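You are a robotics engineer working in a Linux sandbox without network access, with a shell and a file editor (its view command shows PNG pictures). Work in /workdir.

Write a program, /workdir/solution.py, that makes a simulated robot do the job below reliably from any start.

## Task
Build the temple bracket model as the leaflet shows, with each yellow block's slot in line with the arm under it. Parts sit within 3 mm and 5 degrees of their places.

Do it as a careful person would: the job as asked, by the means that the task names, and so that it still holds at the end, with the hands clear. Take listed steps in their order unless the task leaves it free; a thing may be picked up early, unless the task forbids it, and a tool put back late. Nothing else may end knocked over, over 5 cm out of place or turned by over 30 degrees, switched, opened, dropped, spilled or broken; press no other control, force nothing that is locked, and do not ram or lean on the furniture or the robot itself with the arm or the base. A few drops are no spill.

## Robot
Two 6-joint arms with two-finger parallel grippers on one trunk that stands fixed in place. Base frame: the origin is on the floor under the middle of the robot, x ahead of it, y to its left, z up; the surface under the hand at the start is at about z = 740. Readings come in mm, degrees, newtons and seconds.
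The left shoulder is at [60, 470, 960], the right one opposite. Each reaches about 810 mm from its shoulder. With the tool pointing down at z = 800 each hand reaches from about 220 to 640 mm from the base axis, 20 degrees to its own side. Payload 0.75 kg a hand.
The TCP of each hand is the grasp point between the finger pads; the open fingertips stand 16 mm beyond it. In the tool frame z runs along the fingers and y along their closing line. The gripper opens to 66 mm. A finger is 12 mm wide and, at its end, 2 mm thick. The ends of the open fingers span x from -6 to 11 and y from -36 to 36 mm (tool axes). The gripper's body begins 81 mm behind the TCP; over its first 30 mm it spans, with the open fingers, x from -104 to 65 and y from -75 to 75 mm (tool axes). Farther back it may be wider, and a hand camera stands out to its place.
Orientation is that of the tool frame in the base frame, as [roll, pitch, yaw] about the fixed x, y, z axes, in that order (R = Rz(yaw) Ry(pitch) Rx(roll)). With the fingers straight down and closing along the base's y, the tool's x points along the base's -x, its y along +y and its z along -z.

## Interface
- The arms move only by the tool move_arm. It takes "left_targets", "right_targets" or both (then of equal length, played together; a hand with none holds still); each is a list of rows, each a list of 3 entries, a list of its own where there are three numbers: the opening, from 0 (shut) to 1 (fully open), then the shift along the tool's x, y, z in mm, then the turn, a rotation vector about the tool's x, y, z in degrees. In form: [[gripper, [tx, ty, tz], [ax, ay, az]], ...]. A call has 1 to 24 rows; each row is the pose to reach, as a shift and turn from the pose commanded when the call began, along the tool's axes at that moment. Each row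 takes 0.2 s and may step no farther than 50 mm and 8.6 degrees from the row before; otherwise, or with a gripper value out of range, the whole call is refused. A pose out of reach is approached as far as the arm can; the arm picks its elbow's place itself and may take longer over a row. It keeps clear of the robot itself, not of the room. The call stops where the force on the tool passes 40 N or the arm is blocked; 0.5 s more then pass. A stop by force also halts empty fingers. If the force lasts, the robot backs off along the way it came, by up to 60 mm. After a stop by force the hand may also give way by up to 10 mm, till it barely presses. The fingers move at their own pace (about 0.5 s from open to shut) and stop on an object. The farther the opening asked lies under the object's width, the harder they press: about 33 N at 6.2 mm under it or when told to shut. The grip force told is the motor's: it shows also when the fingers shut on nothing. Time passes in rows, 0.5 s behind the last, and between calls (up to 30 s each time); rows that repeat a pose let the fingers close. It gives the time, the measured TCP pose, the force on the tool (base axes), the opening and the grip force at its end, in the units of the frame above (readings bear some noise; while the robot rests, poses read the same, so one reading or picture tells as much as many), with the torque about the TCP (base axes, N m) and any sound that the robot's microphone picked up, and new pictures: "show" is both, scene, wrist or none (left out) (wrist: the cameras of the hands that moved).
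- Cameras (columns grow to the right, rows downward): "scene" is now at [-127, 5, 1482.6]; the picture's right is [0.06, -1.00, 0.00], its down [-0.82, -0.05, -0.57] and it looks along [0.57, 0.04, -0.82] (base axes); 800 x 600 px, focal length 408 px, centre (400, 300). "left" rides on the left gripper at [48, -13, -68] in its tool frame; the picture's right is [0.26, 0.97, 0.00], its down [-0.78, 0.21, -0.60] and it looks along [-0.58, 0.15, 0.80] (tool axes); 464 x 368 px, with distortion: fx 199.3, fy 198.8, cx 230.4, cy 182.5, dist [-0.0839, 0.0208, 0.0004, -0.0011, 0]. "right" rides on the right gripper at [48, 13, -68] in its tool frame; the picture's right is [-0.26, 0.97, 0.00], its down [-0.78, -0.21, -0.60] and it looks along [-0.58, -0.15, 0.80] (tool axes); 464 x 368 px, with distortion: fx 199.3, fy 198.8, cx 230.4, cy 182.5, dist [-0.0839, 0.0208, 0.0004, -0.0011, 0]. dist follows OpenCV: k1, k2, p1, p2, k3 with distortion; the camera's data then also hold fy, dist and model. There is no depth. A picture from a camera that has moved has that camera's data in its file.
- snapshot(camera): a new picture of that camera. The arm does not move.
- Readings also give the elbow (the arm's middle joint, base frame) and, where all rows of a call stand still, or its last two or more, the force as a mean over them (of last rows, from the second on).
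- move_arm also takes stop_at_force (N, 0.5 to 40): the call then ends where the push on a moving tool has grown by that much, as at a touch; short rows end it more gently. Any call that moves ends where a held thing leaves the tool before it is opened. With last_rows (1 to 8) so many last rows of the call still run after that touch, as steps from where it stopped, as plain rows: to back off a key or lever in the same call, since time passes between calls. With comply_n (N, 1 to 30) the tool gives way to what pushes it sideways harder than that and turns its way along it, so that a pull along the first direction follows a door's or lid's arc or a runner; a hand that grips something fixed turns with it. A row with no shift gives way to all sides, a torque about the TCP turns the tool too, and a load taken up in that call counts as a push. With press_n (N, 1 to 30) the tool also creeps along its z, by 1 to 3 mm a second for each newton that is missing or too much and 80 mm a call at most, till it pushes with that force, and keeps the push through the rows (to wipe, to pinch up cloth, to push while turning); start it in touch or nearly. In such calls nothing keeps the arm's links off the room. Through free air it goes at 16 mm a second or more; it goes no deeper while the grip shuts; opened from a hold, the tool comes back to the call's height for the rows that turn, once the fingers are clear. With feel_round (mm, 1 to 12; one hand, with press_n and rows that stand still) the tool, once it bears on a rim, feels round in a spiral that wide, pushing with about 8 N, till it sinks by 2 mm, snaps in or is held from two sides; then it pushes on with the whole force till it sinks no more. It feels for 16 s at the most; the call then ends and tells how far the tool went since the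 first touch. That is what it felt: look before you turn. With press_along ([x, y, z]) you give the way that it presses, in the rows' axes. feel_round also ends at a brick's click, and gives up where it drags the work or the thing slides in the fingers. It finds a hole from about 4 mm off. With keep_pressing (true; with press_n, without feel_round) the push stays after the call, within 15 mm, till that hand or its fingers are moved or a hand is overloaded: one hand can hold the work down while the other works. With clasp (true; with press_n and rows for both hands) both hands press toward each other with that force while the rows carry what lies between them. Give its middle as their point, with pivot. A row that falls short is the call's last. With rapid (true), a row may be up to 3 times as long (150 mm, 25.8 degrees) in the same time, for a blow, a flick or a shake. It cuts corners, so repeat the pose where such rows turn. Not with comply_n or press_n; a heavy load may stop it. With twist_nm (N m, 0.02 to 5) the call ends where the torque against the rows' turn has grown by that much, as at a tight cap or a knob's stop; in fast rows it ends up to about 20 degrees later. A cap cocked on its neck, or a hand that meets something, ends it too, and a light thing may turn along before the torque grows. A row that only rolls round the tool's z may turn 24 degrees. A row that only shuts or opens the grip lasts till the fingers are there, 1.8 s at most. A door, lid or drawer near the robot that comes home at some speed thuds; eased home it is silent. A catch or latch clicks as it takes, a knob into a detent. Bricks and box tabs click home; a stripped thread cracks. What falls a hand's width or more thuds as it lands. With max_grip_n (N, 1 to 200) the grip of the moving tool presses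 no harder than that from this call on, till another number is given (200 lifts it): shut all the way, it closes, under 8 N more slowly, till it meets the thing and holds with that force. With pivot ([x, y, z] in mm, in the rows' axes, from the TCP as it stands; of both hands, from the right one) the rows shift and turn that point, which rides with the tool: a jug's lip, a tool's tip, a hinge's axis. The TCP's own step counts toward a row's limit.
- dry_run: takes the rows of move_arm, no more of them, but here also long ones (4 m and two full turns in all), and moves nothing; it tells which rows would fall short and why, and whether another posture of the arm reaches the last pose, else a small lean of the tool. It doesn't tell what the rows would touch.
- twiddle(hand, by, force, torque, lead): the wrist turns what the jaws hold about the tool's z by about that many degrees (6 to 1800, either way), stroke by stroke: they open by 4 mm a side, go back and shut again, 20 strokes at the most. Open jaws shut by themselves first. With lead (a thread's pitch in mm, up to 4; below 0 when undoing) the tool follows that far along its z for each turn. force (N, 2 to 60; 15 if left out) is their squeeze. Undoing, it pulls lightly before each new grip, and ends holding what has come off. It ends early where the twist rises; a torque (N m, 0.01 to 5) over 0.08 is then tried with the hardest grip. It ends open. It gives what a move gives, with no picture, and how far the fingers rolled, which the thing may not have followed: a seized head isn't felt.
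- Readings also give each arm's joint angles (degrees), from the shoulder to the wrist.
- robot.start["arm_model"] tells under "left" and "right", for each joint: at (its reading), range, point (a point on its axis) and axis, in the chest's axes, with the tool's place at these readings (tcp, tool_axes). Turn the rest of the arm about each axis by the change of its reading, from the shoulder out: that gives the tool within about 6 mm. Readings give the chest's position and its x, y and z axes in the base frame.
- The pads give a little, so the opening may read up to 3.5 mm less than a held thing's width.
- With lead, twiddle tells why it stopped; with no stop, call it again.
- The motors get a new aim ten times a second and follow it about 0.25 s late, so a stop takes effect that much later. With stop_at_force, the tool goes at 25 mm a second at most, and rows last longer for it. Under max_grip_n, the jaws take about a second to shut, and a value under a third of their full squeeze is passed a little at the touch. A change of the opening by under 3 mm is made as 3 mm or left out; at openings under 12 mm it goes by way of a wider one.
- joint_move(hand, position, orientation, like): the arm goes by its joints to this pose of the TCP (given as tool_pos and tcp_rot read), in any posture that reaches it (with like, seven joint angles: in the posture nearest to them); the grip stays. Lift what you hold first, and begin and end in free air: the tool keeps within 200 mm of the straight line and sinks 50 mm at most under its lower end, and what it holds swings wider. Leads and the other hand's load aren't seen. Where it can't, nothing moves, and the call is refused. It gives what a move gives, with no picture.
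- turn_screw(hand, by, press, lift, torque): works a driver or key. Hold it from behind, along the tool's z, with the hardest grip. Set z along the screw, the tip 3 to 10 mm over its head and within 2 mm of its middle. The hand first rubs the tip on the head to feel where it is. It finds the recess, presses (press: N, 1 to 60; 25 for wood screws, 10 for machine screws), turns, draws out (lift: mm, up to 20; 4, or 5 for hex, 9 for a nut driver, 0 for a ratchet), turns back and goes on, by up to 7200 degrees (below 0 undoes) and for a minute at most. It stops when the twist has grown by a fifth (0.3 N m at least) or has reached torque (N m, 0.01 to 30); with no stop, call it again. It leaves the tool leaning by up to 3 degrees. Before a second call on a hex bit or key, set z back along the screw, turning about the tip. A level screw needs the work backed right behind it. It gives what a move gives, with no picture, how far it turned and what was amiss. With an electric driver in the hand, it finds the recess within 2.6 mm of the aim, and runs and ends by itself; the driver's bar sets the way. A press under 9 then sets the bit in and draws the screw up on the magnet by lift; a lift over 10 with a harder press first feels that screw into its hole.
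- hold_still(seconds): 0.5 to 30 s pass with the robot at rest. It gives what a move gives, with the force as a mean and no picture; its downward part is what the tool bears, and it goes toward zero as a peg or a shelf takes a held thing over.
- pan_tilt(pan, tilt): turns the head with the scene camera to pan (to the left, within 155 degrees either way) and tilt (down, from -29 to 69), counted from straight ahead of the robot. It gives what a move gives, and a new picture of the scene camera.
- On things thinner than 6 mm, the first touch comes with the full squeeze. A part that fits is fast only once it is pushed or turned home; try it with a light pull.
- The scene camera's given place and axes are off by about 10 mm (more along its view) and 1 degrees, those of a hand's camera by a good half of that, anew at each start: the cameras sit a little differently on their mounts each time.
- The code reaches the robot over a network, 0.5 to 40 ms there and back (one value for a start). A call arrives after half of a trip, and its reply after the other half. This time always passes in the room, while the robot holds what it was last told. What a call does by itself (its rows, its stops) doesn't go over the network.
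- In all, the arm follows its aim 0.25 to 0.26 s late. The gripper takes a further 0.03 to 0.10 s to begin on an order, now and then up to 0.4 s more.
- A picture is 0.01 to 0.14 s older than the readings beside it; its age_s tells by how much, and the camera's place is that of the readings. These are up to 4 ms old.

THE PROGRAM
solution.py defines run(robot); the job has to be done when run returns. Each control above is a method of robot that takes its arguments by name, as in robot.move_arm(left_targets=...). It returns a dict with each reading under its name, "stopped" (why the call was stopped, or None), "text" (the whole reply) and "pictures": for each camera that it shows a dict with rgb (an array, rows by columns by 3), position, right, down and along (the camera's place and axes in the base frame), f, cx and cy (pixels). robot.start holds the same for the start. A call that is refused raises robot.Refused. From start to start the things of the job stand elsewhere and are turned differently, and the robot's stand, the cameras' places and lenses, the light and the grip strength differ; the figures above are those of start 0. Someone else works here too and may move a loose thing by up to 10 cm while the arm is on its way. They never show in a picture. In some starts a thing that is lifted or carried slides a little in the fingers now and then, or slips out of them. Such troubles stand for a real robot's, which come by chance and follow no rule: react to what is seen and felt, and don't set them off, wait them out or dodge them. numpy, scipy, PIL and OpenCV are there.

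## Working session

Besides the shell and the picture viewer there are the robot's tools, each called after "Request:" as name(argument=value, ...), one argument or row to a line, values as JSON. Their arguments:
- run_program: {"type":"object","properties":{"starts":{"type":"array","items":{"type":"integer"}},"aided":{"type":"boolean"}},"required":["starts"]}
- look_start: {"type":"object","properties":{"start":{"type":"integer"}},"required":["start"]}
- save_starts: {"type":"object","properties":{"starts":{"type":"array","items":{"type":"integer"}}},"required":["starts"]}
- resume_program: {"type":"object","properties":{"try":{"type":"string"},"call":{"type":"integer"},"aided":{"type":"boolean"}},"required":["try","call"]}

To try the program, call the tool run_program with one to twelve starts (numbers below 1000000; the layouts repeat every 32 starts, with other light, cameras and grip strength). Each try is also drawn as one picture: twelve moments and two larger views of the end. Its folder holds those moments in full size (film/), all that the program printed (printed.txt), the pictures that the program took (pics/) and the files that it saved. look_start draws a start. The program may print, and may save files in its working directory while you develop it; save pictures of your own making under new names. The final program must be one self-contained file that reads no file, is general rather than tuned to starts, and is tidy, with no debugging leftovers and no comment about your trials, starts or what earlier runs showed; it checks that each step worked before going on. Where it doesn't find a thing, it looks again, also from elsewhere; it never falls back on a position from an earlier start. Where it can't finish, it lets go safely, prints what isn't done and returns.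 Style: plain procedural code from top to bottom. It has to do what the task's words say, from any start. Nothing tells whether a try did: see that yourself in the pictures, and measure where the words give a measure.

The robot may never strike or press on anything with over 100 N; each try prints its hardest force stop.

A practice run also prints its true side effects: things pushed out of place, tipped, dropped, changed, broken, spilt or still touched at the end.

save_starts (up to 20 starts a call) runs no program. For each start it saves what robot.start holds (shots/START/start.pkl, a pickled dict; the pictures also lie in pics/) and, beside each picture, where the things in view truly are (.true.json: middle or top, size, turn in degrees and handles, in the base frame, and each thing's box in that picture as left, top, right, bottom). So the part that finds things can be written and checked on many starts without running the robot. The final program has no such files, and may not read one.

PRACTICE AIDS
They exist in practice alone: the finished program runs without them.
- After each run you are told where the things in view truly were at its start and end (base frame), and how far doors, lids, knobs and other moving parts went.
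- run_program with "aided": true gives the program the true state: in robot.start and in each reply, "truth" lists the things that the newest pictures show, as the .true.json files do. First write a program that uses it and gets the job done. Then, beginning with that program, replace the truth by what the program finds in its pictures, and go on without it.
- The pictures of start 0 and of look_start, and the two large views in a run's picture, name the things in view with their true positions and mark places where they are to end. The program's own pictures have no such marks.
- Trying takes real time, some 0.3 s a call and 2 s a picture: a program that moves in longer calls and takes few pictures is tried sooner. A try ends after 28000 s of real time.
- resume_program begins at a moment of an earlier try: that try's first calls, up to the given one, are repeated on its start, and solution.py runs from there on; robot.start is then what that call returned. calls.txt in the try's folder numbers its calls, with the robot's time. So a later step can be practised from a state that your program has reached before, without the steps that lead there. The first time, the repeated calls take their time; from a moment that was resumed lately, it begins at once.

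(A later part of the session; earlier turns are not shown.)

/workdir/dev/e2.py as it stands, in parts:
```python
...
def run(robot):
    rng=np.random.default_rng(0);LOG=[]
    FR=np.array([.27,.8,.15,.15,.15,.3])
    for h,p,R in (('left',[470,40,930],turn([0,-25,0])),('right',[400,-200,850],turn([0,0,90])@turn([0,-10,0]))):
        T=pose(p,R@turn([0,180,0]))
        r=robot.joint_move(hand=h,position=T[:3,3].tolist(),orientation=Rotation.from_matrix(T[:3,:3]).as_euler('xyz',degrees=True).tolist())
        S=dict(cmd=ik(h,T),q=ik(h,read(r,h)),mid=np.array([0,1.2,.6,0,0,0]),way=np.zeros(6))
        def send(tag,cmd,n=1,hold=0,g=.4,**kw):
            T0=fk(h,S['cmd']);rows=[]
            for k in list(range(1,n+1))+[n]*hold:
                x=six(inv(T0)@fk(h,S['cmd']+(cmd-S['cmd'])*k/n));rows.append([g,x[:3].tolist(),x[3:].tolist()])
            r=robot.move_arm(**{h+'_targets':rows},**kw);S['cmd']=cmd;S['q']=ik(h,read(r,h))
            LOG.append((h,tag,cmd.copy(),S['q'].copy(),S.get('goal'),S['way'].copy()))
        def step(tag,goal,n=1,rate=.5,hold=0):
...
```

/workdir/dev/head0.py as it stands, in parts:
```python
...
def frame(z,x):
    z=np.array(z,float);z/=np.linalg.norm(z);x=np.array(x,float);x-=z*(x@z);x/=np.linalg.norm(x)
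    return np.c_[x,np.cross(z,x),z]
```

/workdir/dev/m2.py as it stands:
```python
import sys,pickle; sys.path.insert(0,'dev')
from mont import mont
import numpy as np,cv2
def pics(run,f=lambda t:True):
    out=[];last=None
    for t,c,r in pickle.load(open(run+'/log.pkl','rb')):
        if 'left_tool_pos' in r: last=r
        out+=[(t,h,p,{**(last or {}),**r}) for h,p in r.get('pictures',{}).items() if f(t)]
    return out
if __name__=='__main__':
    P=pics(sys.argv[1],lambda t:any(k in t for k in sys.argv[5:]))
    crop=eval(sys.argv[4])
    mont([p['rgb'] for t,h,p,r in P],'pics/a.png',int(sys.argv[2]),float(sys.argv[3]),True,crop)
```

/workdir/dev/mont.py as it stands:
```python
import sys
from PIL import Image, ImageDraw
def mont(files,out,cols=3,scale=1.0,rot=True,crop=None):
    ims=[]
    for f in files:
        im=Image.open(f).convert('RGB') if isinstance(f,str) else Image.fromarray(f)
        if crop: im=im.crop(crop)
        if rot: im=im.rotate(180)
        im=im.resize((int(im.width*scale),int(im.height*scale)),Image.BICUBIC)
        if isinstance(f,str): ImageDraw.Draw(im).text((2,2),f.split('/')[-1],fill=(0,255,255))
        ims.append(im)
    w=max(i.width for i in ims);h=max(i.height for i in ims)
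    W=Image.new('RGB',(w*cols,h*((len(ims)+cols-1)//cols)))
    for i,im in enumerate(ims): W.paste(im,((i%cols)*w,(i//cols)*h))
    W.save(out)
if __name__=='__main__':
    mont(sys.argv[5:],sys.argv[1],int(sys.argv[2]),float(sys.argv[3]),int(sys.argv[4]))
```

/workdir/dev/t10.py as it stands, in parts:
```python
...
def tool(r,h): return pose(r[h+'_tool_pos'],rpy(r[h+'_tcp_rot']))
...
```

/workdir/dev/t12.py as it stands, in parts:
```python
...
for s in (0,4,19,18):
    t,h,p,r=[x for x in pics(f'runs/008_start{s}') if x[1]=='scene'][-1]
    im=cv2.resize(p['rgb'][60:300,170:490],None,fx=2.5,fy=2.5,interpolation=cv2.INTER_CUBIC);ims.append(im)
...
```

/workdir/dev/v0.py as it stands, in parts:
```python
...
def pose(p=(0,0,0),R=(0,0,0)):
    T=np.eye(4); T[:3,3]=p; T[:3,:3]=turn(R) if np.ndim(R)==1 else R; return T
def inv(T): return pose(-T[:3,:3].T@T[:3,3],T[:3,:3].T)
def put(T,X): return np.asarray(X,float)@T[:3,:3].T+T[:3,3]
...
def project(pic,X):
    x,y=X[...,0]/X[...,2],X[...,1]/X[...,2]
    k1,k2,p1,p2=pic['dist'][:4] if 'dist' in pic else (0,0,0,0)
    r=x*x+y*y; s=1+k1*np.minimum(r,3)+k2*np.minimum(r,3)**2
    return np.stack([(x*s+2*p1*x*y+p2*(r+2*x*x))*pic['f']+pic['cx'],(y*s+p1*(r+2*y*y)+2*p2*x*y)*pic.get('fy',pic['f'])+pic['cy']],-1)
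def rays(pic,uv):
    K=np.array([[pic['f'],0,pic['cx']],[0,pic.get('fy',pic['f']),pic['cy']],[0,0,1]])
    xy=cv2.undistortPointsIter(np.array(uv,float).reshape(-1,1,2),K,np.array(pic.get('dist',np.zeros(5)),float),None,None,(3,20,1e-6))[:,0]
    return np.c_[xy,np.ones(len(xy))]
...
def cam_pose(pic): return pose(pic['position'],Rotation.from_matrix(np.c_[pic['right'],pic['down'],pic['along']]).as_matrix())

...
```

View /workdir/pics/a.png

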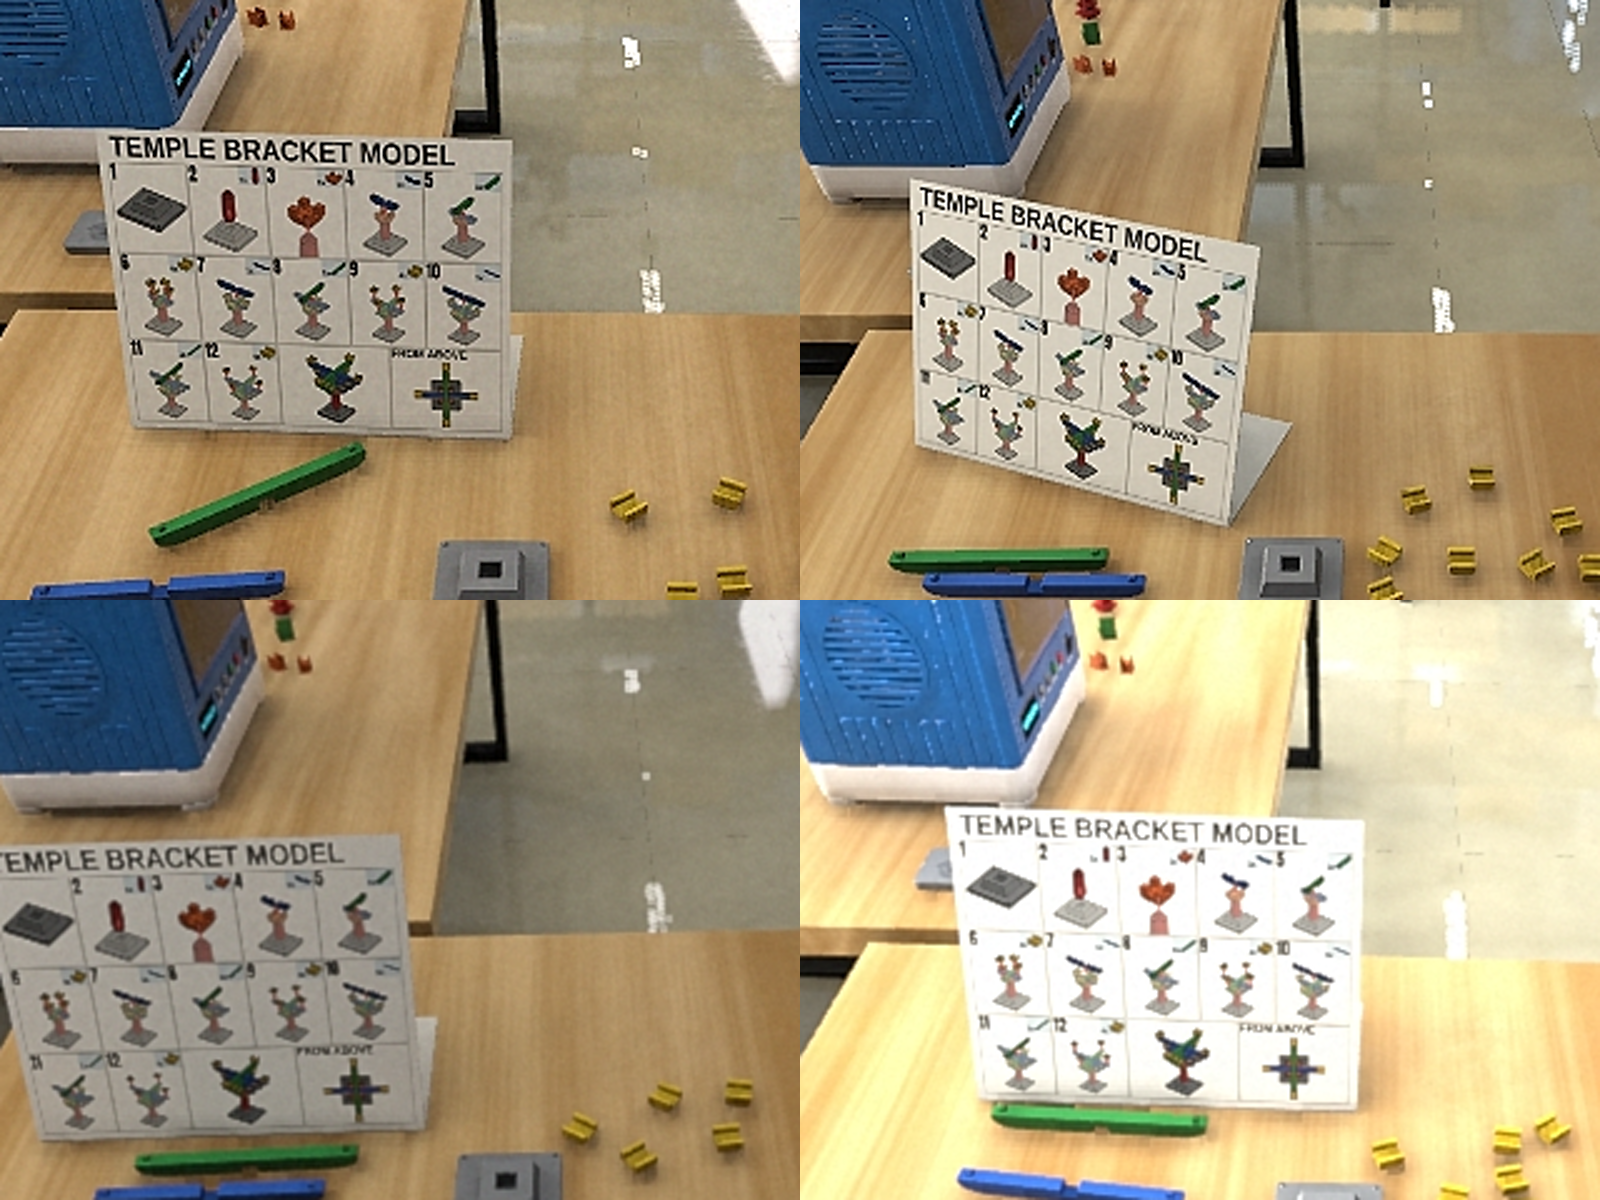

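```bash
cd /workdir; cat > dev/t13.py <<'E'
import sys,glob; sys.path.insert(0,'dev')
from m2 import *
from v0 import *
from scipy.optimize import least_squares
np.set_printoptions(precision=1,suppress=True)
for s,o,uv,back in ((0,(0,0),[(130,428),(510,432),(513,141),(96,131)],(524,335)),(4,(800,0),[(916,442),(1229,520),(1260,246),(910,179)],(1293,423)),(18,(800,600),[(980,1096),(1357,1102),(1364,821),(946,806)],None)):
    t,h,p,r=[x for x in pics(f'runs/008_start{s}') if x[1]=='scene'][-1]
    cv=lambda u:(np.array(u)-o+.5)/2.5-.5+[170,60]
    def f(x):
        T=pose([x[0],x[1],743],[0,0,x[2]])@pose(R=[0,x[3],0]);X=put(T,[[0,x[4]/2,0],[0,-x[4]/2,0],[0,-x[4]/2,x[5]],[0,x[4]/2,x[5]]])
        return (project(p,put(inv(cam_pose(p)),X))-cv(uv)).ravel()
    R=least_squares(f,[700,300,0,15,420,300]);print(s,R.x,R.fun)
    if back:
        C=cam_pose(p);d=C[:3,:3]@rays(p,[cv(back)])[0];P=C[:3,3]+d*(743-C[2,3])/d[2];print(put(inv(pose([*R.x[:2],743],[0,0,R.x[2]])),P))
E
python3 dev/t13.py
```

```text
0 [750.2 284.7  -1.8  32.6 426.8 299.4] [-0.1 -0.9  0.7  0.9 -0.6 -0.7  0.1  0.7]
[ 182.9 -215.     0. ]
4 [695.3 370.6 -19.2  29.7 429.9 300.2] [-0.  -0.5  0.2  0.4 -0.1 -0.5  0.   0.5]
[ 186.7 -216.8    0. ]
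18 [653.2 230.5  -2.6  30.4 423.8 294.9] [-0.  -1.1  0.5  1.1 -0.4 -1.1  0.   1.1]
```

```bash
cd /workdir; cat > dev/t14.py <<'E'
import sys,glob; sys.path.insert(0,'dev')
from m2 import *
from v0 import *
np.set_printoptions(precision=2,suppress=True,linewidth=200)
for run in sorted(x[:-8] for x in glob.glob('runs/008_*/log.pkl')):
  P=pics(run)
  for cam in ('scene','left','right'):
    s=run[9:].ljust(8)+cam.ljust(6)
    for t,h,p,r in [x for x in P if x[1]==cam and x[0] in('scene','over','base')][-2:]:
        f=cv2.GaussianBlur(p['rgb'].astype('f4'),(0,0),1)
        if cam=='scene': f=f[180:330,250:600]
        f=f.reshape(-1,3);m=f.max(1)+10;a=(f[:,0]-f[:,1])/m;b=(f[:,1]-f[:,2])/m
        wood=(a>.03)&(a<.32)&(b>.1)&(b<.42)&(m>110);w=np.median(f[wood],0)
        s+=' |%s wood %3.0f rg %.2f gb %.2f'%(t[:4],w[1],np.median(a[wood]),np.median(b[wood]))
        y=(b>.45)&(a<.25)&(a>0)&(m>90)
        if y.sum()>100 and t!='base': s+=' Y %.2f %.2f'%(np.median(a[y]),np.median(b[y]))
        g=(abs(a)<.08)&(abs(b)<.1)&(m>110)
        if t=='base': s+=' grey %.2f %.2f'%(np.median(a[g]),np.median(b[g]))
    print(s)
E
python3 dev/t14.py
```

```text
start0  scene  |scen wood 138 rg 0.19 gb 0.27 Y 0.20 0.51
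start0  left   |over wood 134 rg 0.17 gb 0.26 |base wood 138 rg 0.17 gb 0.26 grey -0.01 0.01
start0  right  |over wood 130 rg 0.19 gb 0.26 Y 0.18 0.55
start1  scene  |scen wood 132 rg 0.18 gb 0.25 Y 0.19 0.52
start1  left   |over wood 127 rg 0.22 gb 0.26 |base wood 107 rg 0.22 gb 0.26 grey 0.05 0.07
start1  right  |over wood 131 rg 0.21 gb 0.25 Y 0.20 0.53 |base wood 132 rg 0.20 gb 0.24 grey 0.05 0.05
start13 scene  |scen wood 141 rg 0.21 gb 0.27 Y 0.22 0.51
start13 left   |over wood 139 rg 0.18 gb 0.24
start13 right  |over wood 116 rg 0.23 gb 0.26 Y 0.22 0.53 |base wood 120 rg 0.22 gb 0.26 grey 0.05 0.04
start16 scene  |scen wood 125 rg 0.18 gb 0.26 Y 0.20 0.52
start16 left   |over wood 125 rg 0.18 gb 0.27 |base wood 121 rg 0.19 gb 0.27 grey 0.00 0.06
start16 right  |over wood 118 rg 0.18 gb 0.28 Y 0.17 0.57 |base wood 130 rg 0.16 gb 0.27 grey 0.01 0.08
start18 scene  |scen wood 219 rg 0.13 gb 0.27 Y 0.12 0.55
start18 left   |over wood 100 rg 0.18 gb 0.25 |base wood 106 rg 0.19 gb 0.26 grey 0.01 0.03
start18 right  |over wood 123 rg 0.18 gb 0.25 Y 0.17 0.55 |base wood 136 rg 0.17 gb 0.24 grey 0.02 0.04
start19 scene  |scen wood 129 rg 0.18 gb 0.26 Y 0.18 0.53
start19 left   |over wood 130 rg 0.16 gb 0.25 |base wood 121 rg 0.15 gb 0.25 grey -0.02 0.02
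start19 right  |over wood 154 rg 0.19 gb 0.26 Y 0.18 0.56
start2  scene  |scen wood 152 rg 0.19 gb 0.25 Y 0.20 0.50
start2  left   |over wood 138 rg 0.22 gb 0.24 |base wood 143 rg 0.21 gb 0.24 grey 0.04 -0.01
start2  right  |over wood 145 rg 0.21 gb 0.25 Y 0.20 0.54 |base wood 154 rg 0.20 gb 0.24 grey 0.06 0.05
start4  scene  |scen wood 137 rg 0.19 gb 0.25 Y 0.19 0.50
start4  left   |over wood 117 rg 0.20 gb 0.25 |base wood 111 rg 0.21 gb 0.25 grey 0.03 0.05
start4  right  |over wood 113 rg 0.20 gb 0.25 Y 0.19 0.53
start7  scene  |scen wood 134 rg 0.17 gb 0.26 Y 0.17 0.51
start7  left   |over wood 137 rg 0.16 gb 0.25 |base wood 128 rg 0.17 gb 0.25 grey -0.02 0.01
start7  right  |over wood 134 rg 0.18 gb 0.25 Y 0.17 0.55 |base wood 133 rg 0.16 gb 0.24 grey 0.02 0.04
start8  scene  |scen wood 188 rg 0.17 gb 0.25 Y 0.17 0.54
start8  left   |over wood 143 rg 0.16 gb 0.23 |base wood 145 rg 0.16 gb 0.24 grey -0.03 -0.03
start8  right  |over wood 134 rg 0.13 gb 0.25 Y 0.12 0.57 |base wood 148 rg 0.12 gb 0.25 grey -0.03 0.03
```

```bash
cd /workdir; cat > src/p0.py <<'E'
"""Builds the temple bracket model with two arms.

The program keeps a map of solids (WORLD): the parts, the base, the leaflet and the two hands. Every picture
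of a hand camera is explained by fitting the edges of these solids, which also tells where the hands truly
are. Lengths are in mm, angles in degrees, and a pose is a 4 x 4 matrix.
"""
import itertools

import cv2
import numpy as np
from scipy.linalg import block_diag
from scipy.spatial import ConvexHull
from scipy.spatial.transform import Rotation

TABLE = 740.0
HANDS = ('left', 'right')
WORLD = {}


# ---------------------------------------------------------------- poses

def pose(shift=(0, 0, 0), turn=(0, 0, 0)):
    """A pose from a shift and a rotation vector or matrix."""
    T = np.eye(4)
    T[:3, 3] = shift
    T[:3, :3] = cv2.Rodrigues(np.radians(np.array(turn, float)))[0] if np.ndim(turn) == 1 else turn
    return T


def yawed(angle):
    return pose(turn=(0, 0, angle))


def pitched(angle):
    return pose(turn=(0, angle, 0))


def raised(T, height):
    return pose((0, 0, height)) @ T


def inverse(T):
    return pose(-T[:3, :3].T @ T[:3, 3], T[:3, :3].T)


def apply(T, points):
    return np.asarray(points, float) @ T[:3, :3].T + T[:3, 3]


def as_vector(T):
    return np.r_[T[:3, 3], Rotation.from_matrix(T[:3, :3]).as_rotvec(degrees=True)]


def as_pose(vector):
    return pose(vector[:3], vector[3:])


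def length(vector):
    return np.linalg.norm(vector, axis=-1)


# ---------------------------------------------------------------- shapes, each a union of convex pieces

def loft(*levels):
    """Corners of rectangles, each given as (z, half width) or as (z, x from, x to, y from, y to)."""
    corners = []
    for z, *sides in levels:
        x0, x1, y0, y1 = sides if len(sides) == 4 else (-sides[0], sides[0]) * 2
        corners += [(x0, y0, z), (x1, y0, z), (x1, y1, z), (x0, y1, z)]
    return np.array(corners, float)


def box(x0, x1, y0, y1, z0, z1):
    return loft((z0, x0, x1, y0, y1), (z1, x0, x1, y0, y1))


def around(piece, count):
    return [apply(yawed(360 / count * k), piece) for k in range(count)]


def plate(half, radius, height):
    corner = [(half - radius * (1 - np.cos(a)), half - radius * (1 - np.sin(a)), z)
              for a in (0, np.pi / 4, np.pi / 2) for z in (0, height)]
    return np.vstack(around(corner, 4))


def arm_pieces(half, notch_on_top):
    notch = [(9.65, 20), (8.35, 18.7), (8.35, 0)] if notch_on_top else [(8.35, 20), (8.35, 1.3), (9.65, 0)]
    side = [(half - 23.3, 0), (half - 13.7, 1.3), (half - 5.7, 4.4), (half, 11), (half, 20)] + notch
    wing = np.array([(x, y, z) for y in (-8, 8) for x, z in side])
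    peg = loft((20, 3.5), (24.7, 3.5), (26, 2.2)) + (half - 12, 0, 0)
    return around(wing, 2) + around(peg, 2) + [box(-8.35, 8.35, -8, 8, *((0, 10) if notch_on_top else (10, 20)))]


def solid(pieces, colour=None, pitch=1.2):
    """Face planes and sample points along the edges of a shape."""
    planes, points, along, normals = [], [], [], []
    for corners in pieces:
        faces = ConvexHull(corners).equations
        faces = faces[np.unique(faces.round(4) + 0.0, axis=0, return_index=True)[1]]
        planes.append(faces)
        touches = abs(corners @ faces[:, :3].T + faces[:, 3]) < 1e-3
        for i, j in itertools.combinations(range(len(corners)), 2):
            shared = faces[touches[i] & touches[j], :3]
            if len(shared) >= 2:
                edge = corners[j] - corners[i]
                count = int(np.ceil(length(edge) / pitch))
                points += [corners[i] + edge * (k + 0.5) / count for k in range(count)]
                along += [edge / length(edge)] * count
                normals += [shared[:2]] * count
    corners = np.vstack(pieces)
    low, high = corners.min(0), corners.max(0)
    return dict(pieces=pieces, colour=colour, planes=planes, points=np.array(points), along=np.array(along),
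                normals=np.array(normals), rank=np.arange(len(points)) * 0.618 % 1, low=low, high=high,
                skin=np.vstack([corners, points[::4]]), middle=(low + high) / 2, radius=length(high - low) / 2)


BASE_TOP, COLUMN_FOOT, COLUMN_TOP = 24.0, 17.0, 77.0
ARM_HALVES = {'short': 52, 'middle': 84, 'long': 116}
FINGERTIP = np.array([(-2.6, 0, 16), (7.3, 0, 16), (-2.6, 1.8, 16), (7.3, 1.8, 16),
                      (-19.2, 4.6, -30), (14.0, 4.6, -30), (-19.2, 22.2, -30), (16.4, 22.2, -30)])
FINGER_ROOT = loft((-30, -19.2, 17, 4.6, 23), (-40, -23, 19.5, 5.5, 28), (-81, -34, 19.5, 9, 30))
SHAPES = {
    'base': solid([plate(50, 5, 7), loft((7, 29.2), (BASE_TOP, 23.8))], 'grey'),
    'holder': solid([plate(28, 4, 5), loft((5, 18), (22, 15))], 'grey'),
    'column': solid([loft((0, 9), (1.5, 10.5), (COLUMN_FOOT, 10.5)),
                     np.vstack(around([(18, 0, COLUMN_FOOT), (17, 0, COLUMN_TOP)], 32)),
                     loft((COLUMN_TOP, 7.5), (86.5, 7.5), (88, 6))], 'red'),
    'capital': solid([loft((0, 17), (12, 24), (17, 24))] + around(
        loft((17, 8.35, 24, 8.35, 24), (27.5, 8.35, 24, 8.35, 24), (29, 9.85, 24, 9.85, 24)), 4), 'orange'),
    'block': solid([loft((0, 10.5), (6.5, 14), (10, 14))] + around(
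        loft((10, -14, 14, 8.35, 14), (16.5, -14, 14, 8.35, 14), (18, -14, 14, 9.85, 14)), 2), 'yellow'),
    **{f'{size} {colour}': solid(arm_pieces(half, colour == 'blue'), colour)
       for size, half in ARM_HALVES.items() for colour in ('blue', 'green')},
    'leaflet': solid([loft((0, -8, 190, -220, 220), (6, -8, 190, -220, 220), (265, 143, 160, -220, 220))], pitch=3),
    'table': solid([box(100, 1100, -800, 800, -30, 0)], pitch=100),
    'finger +': solid([FINGERTIP, FINGER_ROOT], pitch=0.8),
    'finger -': solid([FINGERTIP * (1, -1, 1), FINGER_ROOT * (1, -1, 1)], pitch=0.8),
    'palm': solid([box(-42, 36, -80, 80, -135, -77), box(-113, -42, -28, 28, -155, -77),
                   box(-35, 35, -42, 42, -230, -135)], pitch=2.5),
    'camera': solid([box(-16, 16, -16, 16, -30, 3)], pitch=1.5),
    'forearm': solid([box(-32, 32, -32, 32, -300, 0)], pitch=3),
}


def gap(movers, obstacles, enough):
    """The least distance between two lists of (shape, pose), or `enough` where it is larger."""
    middles = np.array([apply(T, shape['middle']) for shape, T in obstacles])
    radii = np.array([shape['radius'] for shape, _ in obstacles])
    least = enough
    for mover, where in movers:
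        apart = length(middles - apply(where, mover['middle'])) - radii - mover['radius']
        for obstacle, T in itertools.compress(obstacles, apart < least):
            between = inverse(T) @ where
            for one, other, M in ((mover, obstacle, between), (obstacle, mover, inverse(between))):
                points = apply(M, one['skin'])
                points = points[((points > other['low'] - least) & (points < other['high'] + least)).all(1)]
                if len(points):
                    least = min(least, *((points @ f[:, :3].T + f[:, 3]).max(1).min() for f in other['planes']))
                if least < 0:
                    return least
    return least


# ---------------------------------------------------------------- the arms' geometry

UPPER_ARM, FOREARM, WRIST = 305.9, 300.0, 199.8
JOINT_LOW = np.array([-170, -85, 15, -165, 10, -168])
JOINT_HIGH = np.array([170, 79.5, 155, 165, 121, 168])
DOWN = pitched(180)


def forearm_pose(hand, joints):
    return (pose(WORLD[hand]['shoulder'], (0, 0, joints[0])) @ pitched(joints[1])
            @ pose((0, 0, UPPER_ARM), (0, joints[2], 0)) @ pose((0, 0, FOREARM), (0, 0, joints[3])))


def forward(hand, joints):
    """The tool's pose at these joint angles, as the robot reads it."""
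    return forearm_pose(hand, joints) @ pitched(joints[4]) @ pose((0, 0, WRIST), (0, 0, joints[5]))


def backward(hand, T):
    """The joint angles for a read pose; out of reach, the elbow comes out straight."""
    wrist = apply(T, (0, 0, -WRIST)) - WORLD[hand]['shoulder']
    bend = np.arccos(np.clip((wrist @ wrist - UPPER_ARM ** 2 - FOREARM ** 2) / (2 * UPPER_ARM * FOREARM), -1, 1))
    lean = (np.arctan2(length(wrist[:2]), wrist[2])
            - np.arctan2(FOREARM * np.sin(bend), UPPER_ARM + FOREARM * np.cos(bend)))
    waist, lean, bend = np.degrees([np.arctan2(wrist[1], wrist[0]), lean, bend])
    M = (yawed(waist) @ pitched(lean + bend))[:3, :3].T @ T[:3, :3]
    last = np.arctan2(M[1, 2], M[0, 2]), np.arccos(np.clip(M[2, 2], -1, 1)), np.arctan2(M[2, 1], -M[2, 0])
    return np.r_[waist, lean, bend, np.degrees(last)]


def true_tool(hand, joints, offset=0):
    """Where the tool truly is. An arm's 15 errors: six at its joints, three at its shoulder, six at its tool."""
    error = WORLD[hand]['error'] + offset
    return pose(error[6:9]) @ forward(hand, joints + error[:6]) @ as_pose(error[9:])


def joints_for(hand, T):
    """The joint readings at which the tool is truly at T."""
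    error = WORLD[hand]['error']
    return backward(hand, pose(-error[6:9]) @ T @ inverse(as_pose(error[9:]))) - error[:6]


def strain(hand, T):
    """How awkward a tool pose is for an arm; infinite where it can't be reached."""
    joints = joints_for(hand, T)
    room = np.minimum(joints - JOINT_LOW, JOINT_HIGH - joints)
    if room.min() < 0:
        return np.inf
    return (np.maximum(0, 1 - room / (20, 8, 25, 120, 25, 40)) ** 2).sum()


# ---------------------------------------------------------------- the map

def add_thing(kind, on, home, play, name=None):
    """Enters a thing that rests at pose `home` on another one (None: the table), give or take `play`."""
    name = name or next(n for n in (f'{kind} {k}' for k in itertools.count(1)) if n not in WORLD)
    WORLD[name] = dict(kind=kind, shape=SHAPES[kind], on=on, home=home, offset=np.zeros(6),
                       doubt=np.diag(np.square(play) + 1e-6))
    return name


def table_play(T, shift, turn):
    upright = abs(T[2, :3]).round()
    return np.r_[shift * (1 - upright) + 0.15, turn * upright + 0.15]


def pose_of(name, extra=0):
    if name is None:
        return np.eye(4)
    thing = WORLD[name]
    if name in HANDS:
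        return true_tool(name, thing['joints'], thing['offset'] + extra)
    return pose_of(thing['on']) @ thing['home'] @ as_pose(thing['offset'] + extra)


def lineage(name):
    """A thing and all that carries it."""
    return [] if name is None else [name] + lineage(WORLD[name]['on'])


def things():
    return [name for name in WORLD if name not in HANDS]


def held_by(hand):
    return [name for name in things() if WORLD[name]['on'] == hand]


def loose_parts():
    return [name for name in things() if WORLD[name]['on'] is None and WORLD[name]['kind'] in GRIPS]


def bodies_of(names):
    return [(WORLD[name]['shape'], pose_of(name)) for name in names]


def hand_bodies(hand, T=None, width=None):
    """Fingers, palm, forearm and camera with the tool at T (left out: as they are now)."""
    T = pose_of(hand) if T is None else T
    width = WORLD[hand]['width'] if width is None else width
    joints = joints_for(hand, T)
    forearm = T @ inverse(forward(hand, joints)) @ forearm_pose(hand, joints)
    return [(SHAPES['finger +'], T @ pose((0, width / 2, 0))), (SHAPES['finger -'], T @ pose((0, -width / 2, 0))),
            (SHAPES['palm'], T), (SHAPES['forearm'], forearm), (SHAPES['camera'], T @ WORLD[hand]['mount'])]


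def other_hand(hand):
    return HANDS[1 - HANDS.index(hand)]
E
cat > src/p1.py <<'E'


# ---------------------------------------------------------------- pictures

COLOURS = ['yellow', 'orange', 'red', 'green', 'blue', 'grey', 'dark', None]


def given_camera(picture):
    axes = Rotation.from_matrix(np.c_[picture['right'], picture['down'], picture['along']]).as_matrix()
    return pose(picture['position'], axes)


def camera_of(picture):
    hand = picture['camera']
    return pose_of(hand) @ WORLD[hand]['mount'] if hand in HANDS else given_camera(picture)


def project(picture, points):
    """Pixels of points given in the camera's frame."""
    x, y = (points[..., k] / np.maximum(points[..., 2], 1) for k in (0, 1))
    k1, k2, p1, p2 = picture['dist'][:4]
    r = np.minimum(x * x + y * y, 3)
    scale = 1 + k1 * r + k2 * r * r
    return np.stack([(x * scale + 2 * p1 * x * y + p2 * (r + 2 * x * x)) * picture['f'] + picture['cx'],
                     (y * scale + 2 * p2 * x * y + p1 * (r + 2 * y * y)) * picture['fy'] + picture['cy']], -1)


def rays(picture, pixels):
    matrix = np.array([[picture['f'], 0, picture['cx']], [0, picture['fy'], picture['cy']], [0, 0, 1]], float)
    flat = cv2.undistortPoints(np.array(pixels, float).reshape(-1, 1, 2), matrix, np.array(picture['dist']))[:, 0]
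    return np.c_[flat, np.ones(len(flat))]


def on_level(picture, pixel, z):
    """The point at height z that a pixel shows."""
    camera = camera_of(picture)
    ray = camera[:3, :3] @ rays(picture, [pixel])[0]
    return camera[:3, 3] + ray * (z - camera[2, 3]) / min(ray[2], -1e-3)


def sample(image, pixels):
    return cv2.remap(image, pixels[..., 0].astype('f4'), pixels[..., 1].astype('f4'), cv2.INTER_LINEAR,
                     borderMode=cv2.BORDER_REPLICATE)


def prepared(picture, camera):
    """Adds to a picture how well each pixel matches each of the COLOURS, from 0 to 1."""
    def above(value, limit, width=0.08):
        return np.clip((value - limit) / width + 0.5, 0, 1)

    image = picture['rgb'].astype('f4')
    r, g, b = cv2.split(cv2.GaussianBlur(image, (0, 0), 0.7))
    bright = np.maximum(np.maximum(r, g), b) + 10
    red, warm = (r - g) / bright, (g - b) / bright
    matches = [above(warm, 0.40) * above(red, -0.05) * above(-red, -0.36),
               above(red, 0.32) * above(warm, 0.12) * above(-warm, -0.46),
               above(red, 0.30) * above(-warm, -0.15),
               above(-red, 0.09) * above(warm, 0.02),
               above(-warm, 0.13),
               above(-red - warm, -0.24) * above(red, -0.12) * above(warm, -0.13),
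               above(-bright / np.median(bright[:130]), -0.62, 0.15),
               np.zeros_like(bright)]
    return {'fy': picture['f'], 'dist': np.zeros(5), **picture, 'camera': camera, 'image': image,
            'matches': np.array(matches, 'f4')}


def snapshot(robot, camera):
    return prepared(robot.snapshot(camera=camera)['pictures'][camera], camera)


def seen_bodies(picture, first=()):
    """All bodies in the camera's frame, those of the named things first."""
    names = list(first) + [name for name in things() if name not in first]
    bodies = bodies_of(names)
    for hand in HANDS:
        if hand != picture['camera']:
            bodies += hand_bodies(hand)
        elif 'fingertips' not in names:
            bodies += hand_bodies(hand)[:2]
    to_camera = inverse(camera_of(picture))
    return [(shape, to_camera @ T) for shape, T in bodies]


def cast(bodies, directions):
    """Depth, body number and face normal of what each ray meets first."""
    depth, who = np.full(len(directions), 1e4), np.full(len(directions), -1)
    normal = np.zeros((len(directions), 3))
    unit = directions / length(directions)[:, None]
    for number, (shape, T) in enumerate(bodies):
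        middle = apply(T, shape['middle'])
        beside = middle @ middle - shape['radius'] ** 2
        near = np.nonzero(unit @ middle > np.sqrt(beside))[0] if beside > 0 else np.arange(len(unit))
        origin, local = inverse(T)[:3, 3], T[:3, :3].T @ directions[near].T + 1e-9
        low, high = (shape['low'] - origin)[:, None] / local, (shape['high'] - origin)[:, None] / local
        inside = np.minimum(low, high).max(0) < np.maximum(low, high).min(0)
        near, local = near[inside], local[:, inside]
        for faces in shape['planes'] if len(near) else ():
            rate = faces[:, :3] @ local
            meets = -(faces[:, :3] @ origin + faces[:, 3])[:, None] / rate
            entries = np.where(rate < 0, meets, -1e9)
            entry = entries.max(0)
            hit = (entry < np.where(rate > 0, meets, 1e9).min(0)) & (entry > 1) & (entry < depth[near])
            depth[near[hit]], who[near[hit]] = entry[hit], number
            normal[near[hit]] = faces[entries[:, hit].argmax(0), :3] @ T[:3, :3].T
    return depth, who, normal


def silhouette(picture, shape, T):
    """A mask of the shape at pose T in the camera's frame."""
    mask = np.zeros(picture['image'].shape[:2], 'u1')
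    for piece in shape['pieces']:
        outline = cv2.convexHull(project(picture, apply(T, piece)).clip(-4000, 4000).astype('f4'))
        cv2.fillConvexPoly(mask, (outline * 16).astype('i4'), 1, shift=4)
    return mask


def visible_edges(picture, bodies, count):
    """Points on the edges of the first `count` bodies that the picture should show, with the colours beside them."""
    rows, columns = picture['image'].shape[:2]
    samples = []
    for number, (shape, T) in enumerate(bodies[:count]):
        facing = (shape['normals'] * (inverse(T)[:3, 3] - shape['points'])[:, None]).sum(2) > 0
        sharp = shape['normals'].prod(1).sum(1) < 0.9
        points, along = apply(T, shape['points']), shape['along'] @ T[:3, :3].T
        depth = np.maximum(points[:, 2:], 1)
        tangent = (along - points / depth * along[:, 2:])[:, :2]
        u, v = project(picture, points).T
        keep = (((facing[:, 0] != facing[:, 1]) | (sharp & facing[:, 0]))
                & (shape['rank'] * depth[:, 0] < 100 * length(tangent)) & (depth[:, 0] > 20)
                & (u > 3) & (u < columns - 4) & (v > 3) & (v < rows - 4))
        samples.append(np.c_[points, along, tangent, np.full(len(points), number)][keep])
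    points, along, tangent, owner = np.split(np.vstack(samples), (3, 6, 8), 1)
    owner = owner[:, 0].astype(int)
    across = np.c_[-tangent[:, 1], tangent[:, 0], 0 * owner] / length(tangent)[:, None] / picture['f']
    beside = np.vstack([points / points[:, 2:] + pixels * across for pixels in (-0.03, 0.03, -2.2, 2.2)])
    depth, who, normal = (a.reshape((4, len(points)) + a.shape[1:]) for a in cast(bodies, beside))
    behind = depth[:2] - points[:, 2]
    real = ((behind.min(0) > -0.4) & ((abs(behind) < 0.6) & (who[:2] == owner)).any(0)
            & ((who[0] != who[1]) | ((normal[0] * normal[1]).sum(1) < 0.9) | (behind.max(0) > 2)))
    colour = np.array([COLOURS.index(shape['colour']) for shape, _ in bodies] + [len(COLOURS) - 1])[who]
    outline = (colour[0] != colour[1]) & (colour[2:] == colour[:2]).all(0)
    plain = ((who[2:] == who[:2]) & (((normal[2:] * normal[:2]).sum(2) > 0.9) | (who[:2] < 0))).all(0)
    keep = real & (outline | plain)
    return points[keep], along[keep], owner[keep], colour[:2, keep], outline[keep]


def find_edges(picture, pixels, across, colour, outline, reach):
    """How far across each expected edge the picture has a fitting one, and how clear that is."""
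    steps = np.arange(-reach - 3, reach + 3.01, 0.5)
    line = pixels[:, None] + steps[None, :, None] * across[:, None]
    sideways = across[:, None, ::-1] * (1, -1)
    profile = sum(sample(picture['image'], line + k * sideways) for k in (-1.3, 0, 1.3)) / 3
    slope = length(profile[:, 7:-5] - profile[:, 5:-7] + profile[:, 8:-4] - profile[:, 4:-8]) / 2
    steps = steps[6:-6]
    match = np.zeros((2,) + line.shape[:2], 'f4')
    for side in (0, 1):
        for number in np.unique(colour[side]):
            match[side, colour[side] == number] = sample(picture['matches'][number], line[colour[side] == number])
    before, after = match[:, :, 2:-10], match[:, :, 10:-2]
    unknown = (colour == len(COLOURS) - 1)[:, :, None]
    border = (np.where(unknown[0], 1, before[0] * (1 - 0.8 * after[0]))
              * np.where(unknown[1], 1, after[1] * (1 - 0.8 * before[1])))
    fitting = np.where(outline[:, None], border, before[0] * after[1])
    peak = np.pad((slope[:, 1:-1] >= slope[:, 2:]) & (slope[:, 1:-1] > slope[:, :-2]), ((0, 0), (1, 1)))
    score = peak * fitting * slope / (slope + 25) * np.exp(-0.7 * (steps / reach) ** 2)
    each, best = np.arange(len(pixels)), score.argmax(1).clip(1, len(steps) - 2)
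    a, b, c = (slope[each, best + k] for k in (-1, 0, 1))
    offset = steps[best] + np.clip(0.25 * (a - c) / np.minimum(a - 2 * b + c, -1e-6), -0.3, 0.3)
    return offset, (score.max(1) > 0) * fitting[each, best] * b * b / (b * b + 14 ** 2)


def coarse_shift(picture, names, reach=48, step=3):
    """By how many pixels the named things have to slide to cover their colours best."""
    rows, columns = picture['image'].shape[:2]
    grid = np.stack(np.meshgrid(np.arange(0, columns, step), np.arange(0, rows, step)), -1)
    bodies = seen_bodies(picture, names)
    directions = rays(picture, grid)
    who = cast(bodies[:len(names)], directions)[1].reshape(grid.shape[:2])
    fingers = [body for body in bodies if body[0] is SHAPES['finger +'] or body[0] is SHAPES['finger -']]
    hidden = cast(fingers, directions)[1].reshape(grid.shape[:2]) >= 0
    margin = reach // step
    total = -0.1 * (who >= 0).sum() * (np.mgrid[-margin:margin + 1, -margin:margin + 1] ** 2).sum(0) / margin ** 2
    for colour in {shape['colour'] for shape, _ in bodies[:len(names)]}:
        mask = np.isin(who, [k for k in range(len(names)) if bodies[k][0]['colour'] == colour]).astype('f4')
        match = np.where(hidden, 0.4, picture['matches'][COLOURS.index(colour)][::step, ::step]).astype('f4')
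        total += cv2.matchTemplate(np.pad(match, margin, constant_values=0.4),
                                   1.6 * mask - 0.6 * cv2.dilate(mask, np.ones((5, 5))), cv2.TM_CCORR)
    return step * (np.array(np.unravel_index(total.argmax(), total.shape))[::-1] - margin)


# ---------------------------------------------------------------- fitting the map to pictures

def edge_terms(picture, names, reach, slid):
    """For each named thing: how its edges' pixels follow its motion, how far they are off, and their weights."""
    points, along, owner, colour, outline = visible_edges(picture, seen_bodies(picture, names), len(names))
    if not len(points):
        return []
    pixels = project(picture, points)
    tangent = project(picture, points + 0.05 * along) - pixels
    across = tangent[:, ::-1] * (-1, 1) / length(tangent)[:, None]
    if slid:
        offset = np.isin(owner, [names.index(name) for name in slid]) * (across @ coarse_shift(picture, slid))
        weight = np.isin(owner, [names.index(name) for name in slid]) * 1.0
    else:
        offset, weight = find_edges(picture, pixels, across, colour, outline, reach)
    camera = camera_of(picture)
    rate = np.stack([((project(picture, points + 0.02 * axis) - pixels) * across).sum(1) / 0.02
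                     for axis in np.eye(3)], 1) @ camera[:3, :3].T
    rate = np.c_[rate, np.radians(np.cross(apply(camera, points), rate))]
    weight = weight * (outline | (reach <= 3))
    return [(name, picture['camera'], rate[mine], offset[mine], weight[mine], outline[mine])
            for name, mine in zip(names, owner == np.arange(len(names))[:, None]) if mine.any()]


def adjust(pictures, names, reaches, slid=()):
    """Shifts the named things, what carries them and the hands till their edges lie on those in the pictures.

    With `slid`, the first round slides those things onto their colours. It returns for each thing how many
    outline points were expected, which share of them was found and the weight of all edges that agree, and
    for each hand the doubt that is left.
    """
    nodes = list(dict.fromkeys(n for name in [p['camera'] for p in pictures] + names for n in lineage(name)))
    sizes = [len(WORLD[name]['offset']) for name in nodes]
    span = {name: slice(end - size, end) for name, size, end in zip(nodes, sizes, np.cumsum(sizes))}
    motion = {name: np.zeros((6, sum(sizes))) for name in nodes}
    for name, size in zip(nodes, sizes):
        back = inverse(pose_of(name))
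        own = np.array([as_vector(pose_of(name, 0.01 * unit) @ back) / 0.01 for unit in np.eye(size)]).T
        for rider in nodes:
            if name in lineage(rider):
                motion[rider][:, span[name]] = own
    prior = block_diag(*[np.linalg.inv(WORLD[name]['doubt']) for name in nodes])
    for reach in reaches:
        terms = [term for picture in pictures for term in edge_terms(picture, names, reach, slid)]
        offsets = np.concatenate([WORLD[name]['offset'] for name in nodes])
        step = np.zeros(len(offsets))
        for narrowing in (3, 4.5, 6, 7.5):
            scale = max(0.4, reach / narrowing)
            stiffness, pull = prior.copy(), -prior @ offsets
            for name, camera, rate, offset, weight, _ in terms:
                A = motion[name] - motion[camera]
                miss = 0 if slid else offset - rate @ (A @ step)
                weighted = rate.T * (0.2 * weight / scale ** 2 / (1 + (miss / scale) ** 2) ** 1.5)
                stiffness += A.T @ (weighted @ rate) @ A
                pull += A.T @ (weighted @ offset)
            step = np.linalg.solve(stiffness, pull)
        for name in nodes:
            WORLD[name]['offset'] = WORLD[name]['offset'] + step[span[name]]
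        slid = ()
    tally = {name: np.zeros(3) for name in names}
    for name, camera, rate, offset, weight, outline in terms:
        close = abs(offset - rate @ ((motion[name] - motion[camera]) @ step)) < 0.9
        tally[name] += outline.sum(), (outline & close & (weight > 0.08)).sum(), weight[close].sum()
    doubt = np.linalg.inv(stiffness)
    return ({name: dict(expected=n, share=found / max(n, 1), support=total) for name, (n, found, total) in tally.items()},
            {name: doubt[span[name], span[name]] for name in nodes if name in HANDS})


def offsets_now():
    return {name: thing['offset'].copy() for name, thing in WORLD.items()}


def restore(offsets):
    for name in offsets.keys() & WORLD.keys():
        WORLD[name]['offset'] = offsets[name].copy()


def in_view(pictures):
    """The coloured things whose middle is near enough to one of the cameras and in front of it."""
    cameras = [inverse(camera_of(picture)) for picture in pictures]
    names = []
    for name in things():
        shape = WORLD[name]['shape']
        middles = [apply(camera @ pose_of(name), shape['middle']) for camera in cameras]
        if shape['colour'] and any(length(m) < 450 and m[2] + shape['radius'] > 0.55 * length(m) for m in middles):
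            names.append(name)
    return names


def agrees(report, name, share=0.6):
    return name in report and report[name]['expected'] >= 12 and report[name]['share'] >= share


def explain(pictures, groups):
    """Fits all that is in view. Where a group of things doesn't agree with the pictures, it searches wider."""
    names = list(dict.fromkeys(in_view(pictures) + [name for group in groups for name in group]))
    if not names:
        return {}
    kept = offsets_now()
    report, doubts = adjust(pictures, names, (9, 5, 3, 2))
    for group in groups:
        expected, found = np.sum([np.array([1, report[n]['share']]) * report[n]['expected'] for n in group], 0)
        if found < 0.7 * expected:
            first = offsets_now()
            restore(kept)
            second = adjust(pictures, names, (6, 12, 8, 5, 3, 2), group)
            if sum(r['support'] for r in second[0].values()) > sum(r['support'] for r in report.values()):
                report, doubts = second
            else:
                restore(first)
    for hand, doubt in doubts.items():
        state = WORLD[hand]
        state.update(error=state['error'] + state['offset'], offset=np.zeros(15),
                     doubt=doubt + np.diag(np.r_[np.zeros(9), 0.1 * TOOL_PLAY ** 2]))
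    for name in names:
        thing = WORLD[name]
        if thing['on'] is None or thing['on'] in HANDS:
            if report[name]['share'] > 0.4:
                thing['home'] = thing['home'] @ as_pose(thing['offset'])
            thing['offset'] = np.zeros(6)
            if thing['on'] is None:
                thing['home'] = levelled(thing['shape'], thing['home'])
    return report


def aligned(T, axis):
    """T, turned just enough for the nearest of its own axes to lie along the given axis of its frame."""
    nearest = abs(T[axis, :3]).argmax()
    cross = np.cross(T[:3, nearest] * np.sign(T[axis, nearest]), np.eye(3)[axis])
    turn = cross * np.degrees(np.arcsin(length(cross))) / max(length(cross), 1e-9)
    return pose(T[:3, 3], pose(turn=turn)[:3, :3] @ T[:3, :3])


def levelled(shape, T):
    """T with the shape lying flat on the table."""
    T = aligned(T, 2)
    return raised(T, TABLE - apply(T, shape['skin'])[:, 2].min())


def look(robot, hands, groups=()):
    pictures = [snapshot(robot, hand) for hand in hands]
    return pictures, explain(pictures, groups)
E
```

```text
(no output)
```

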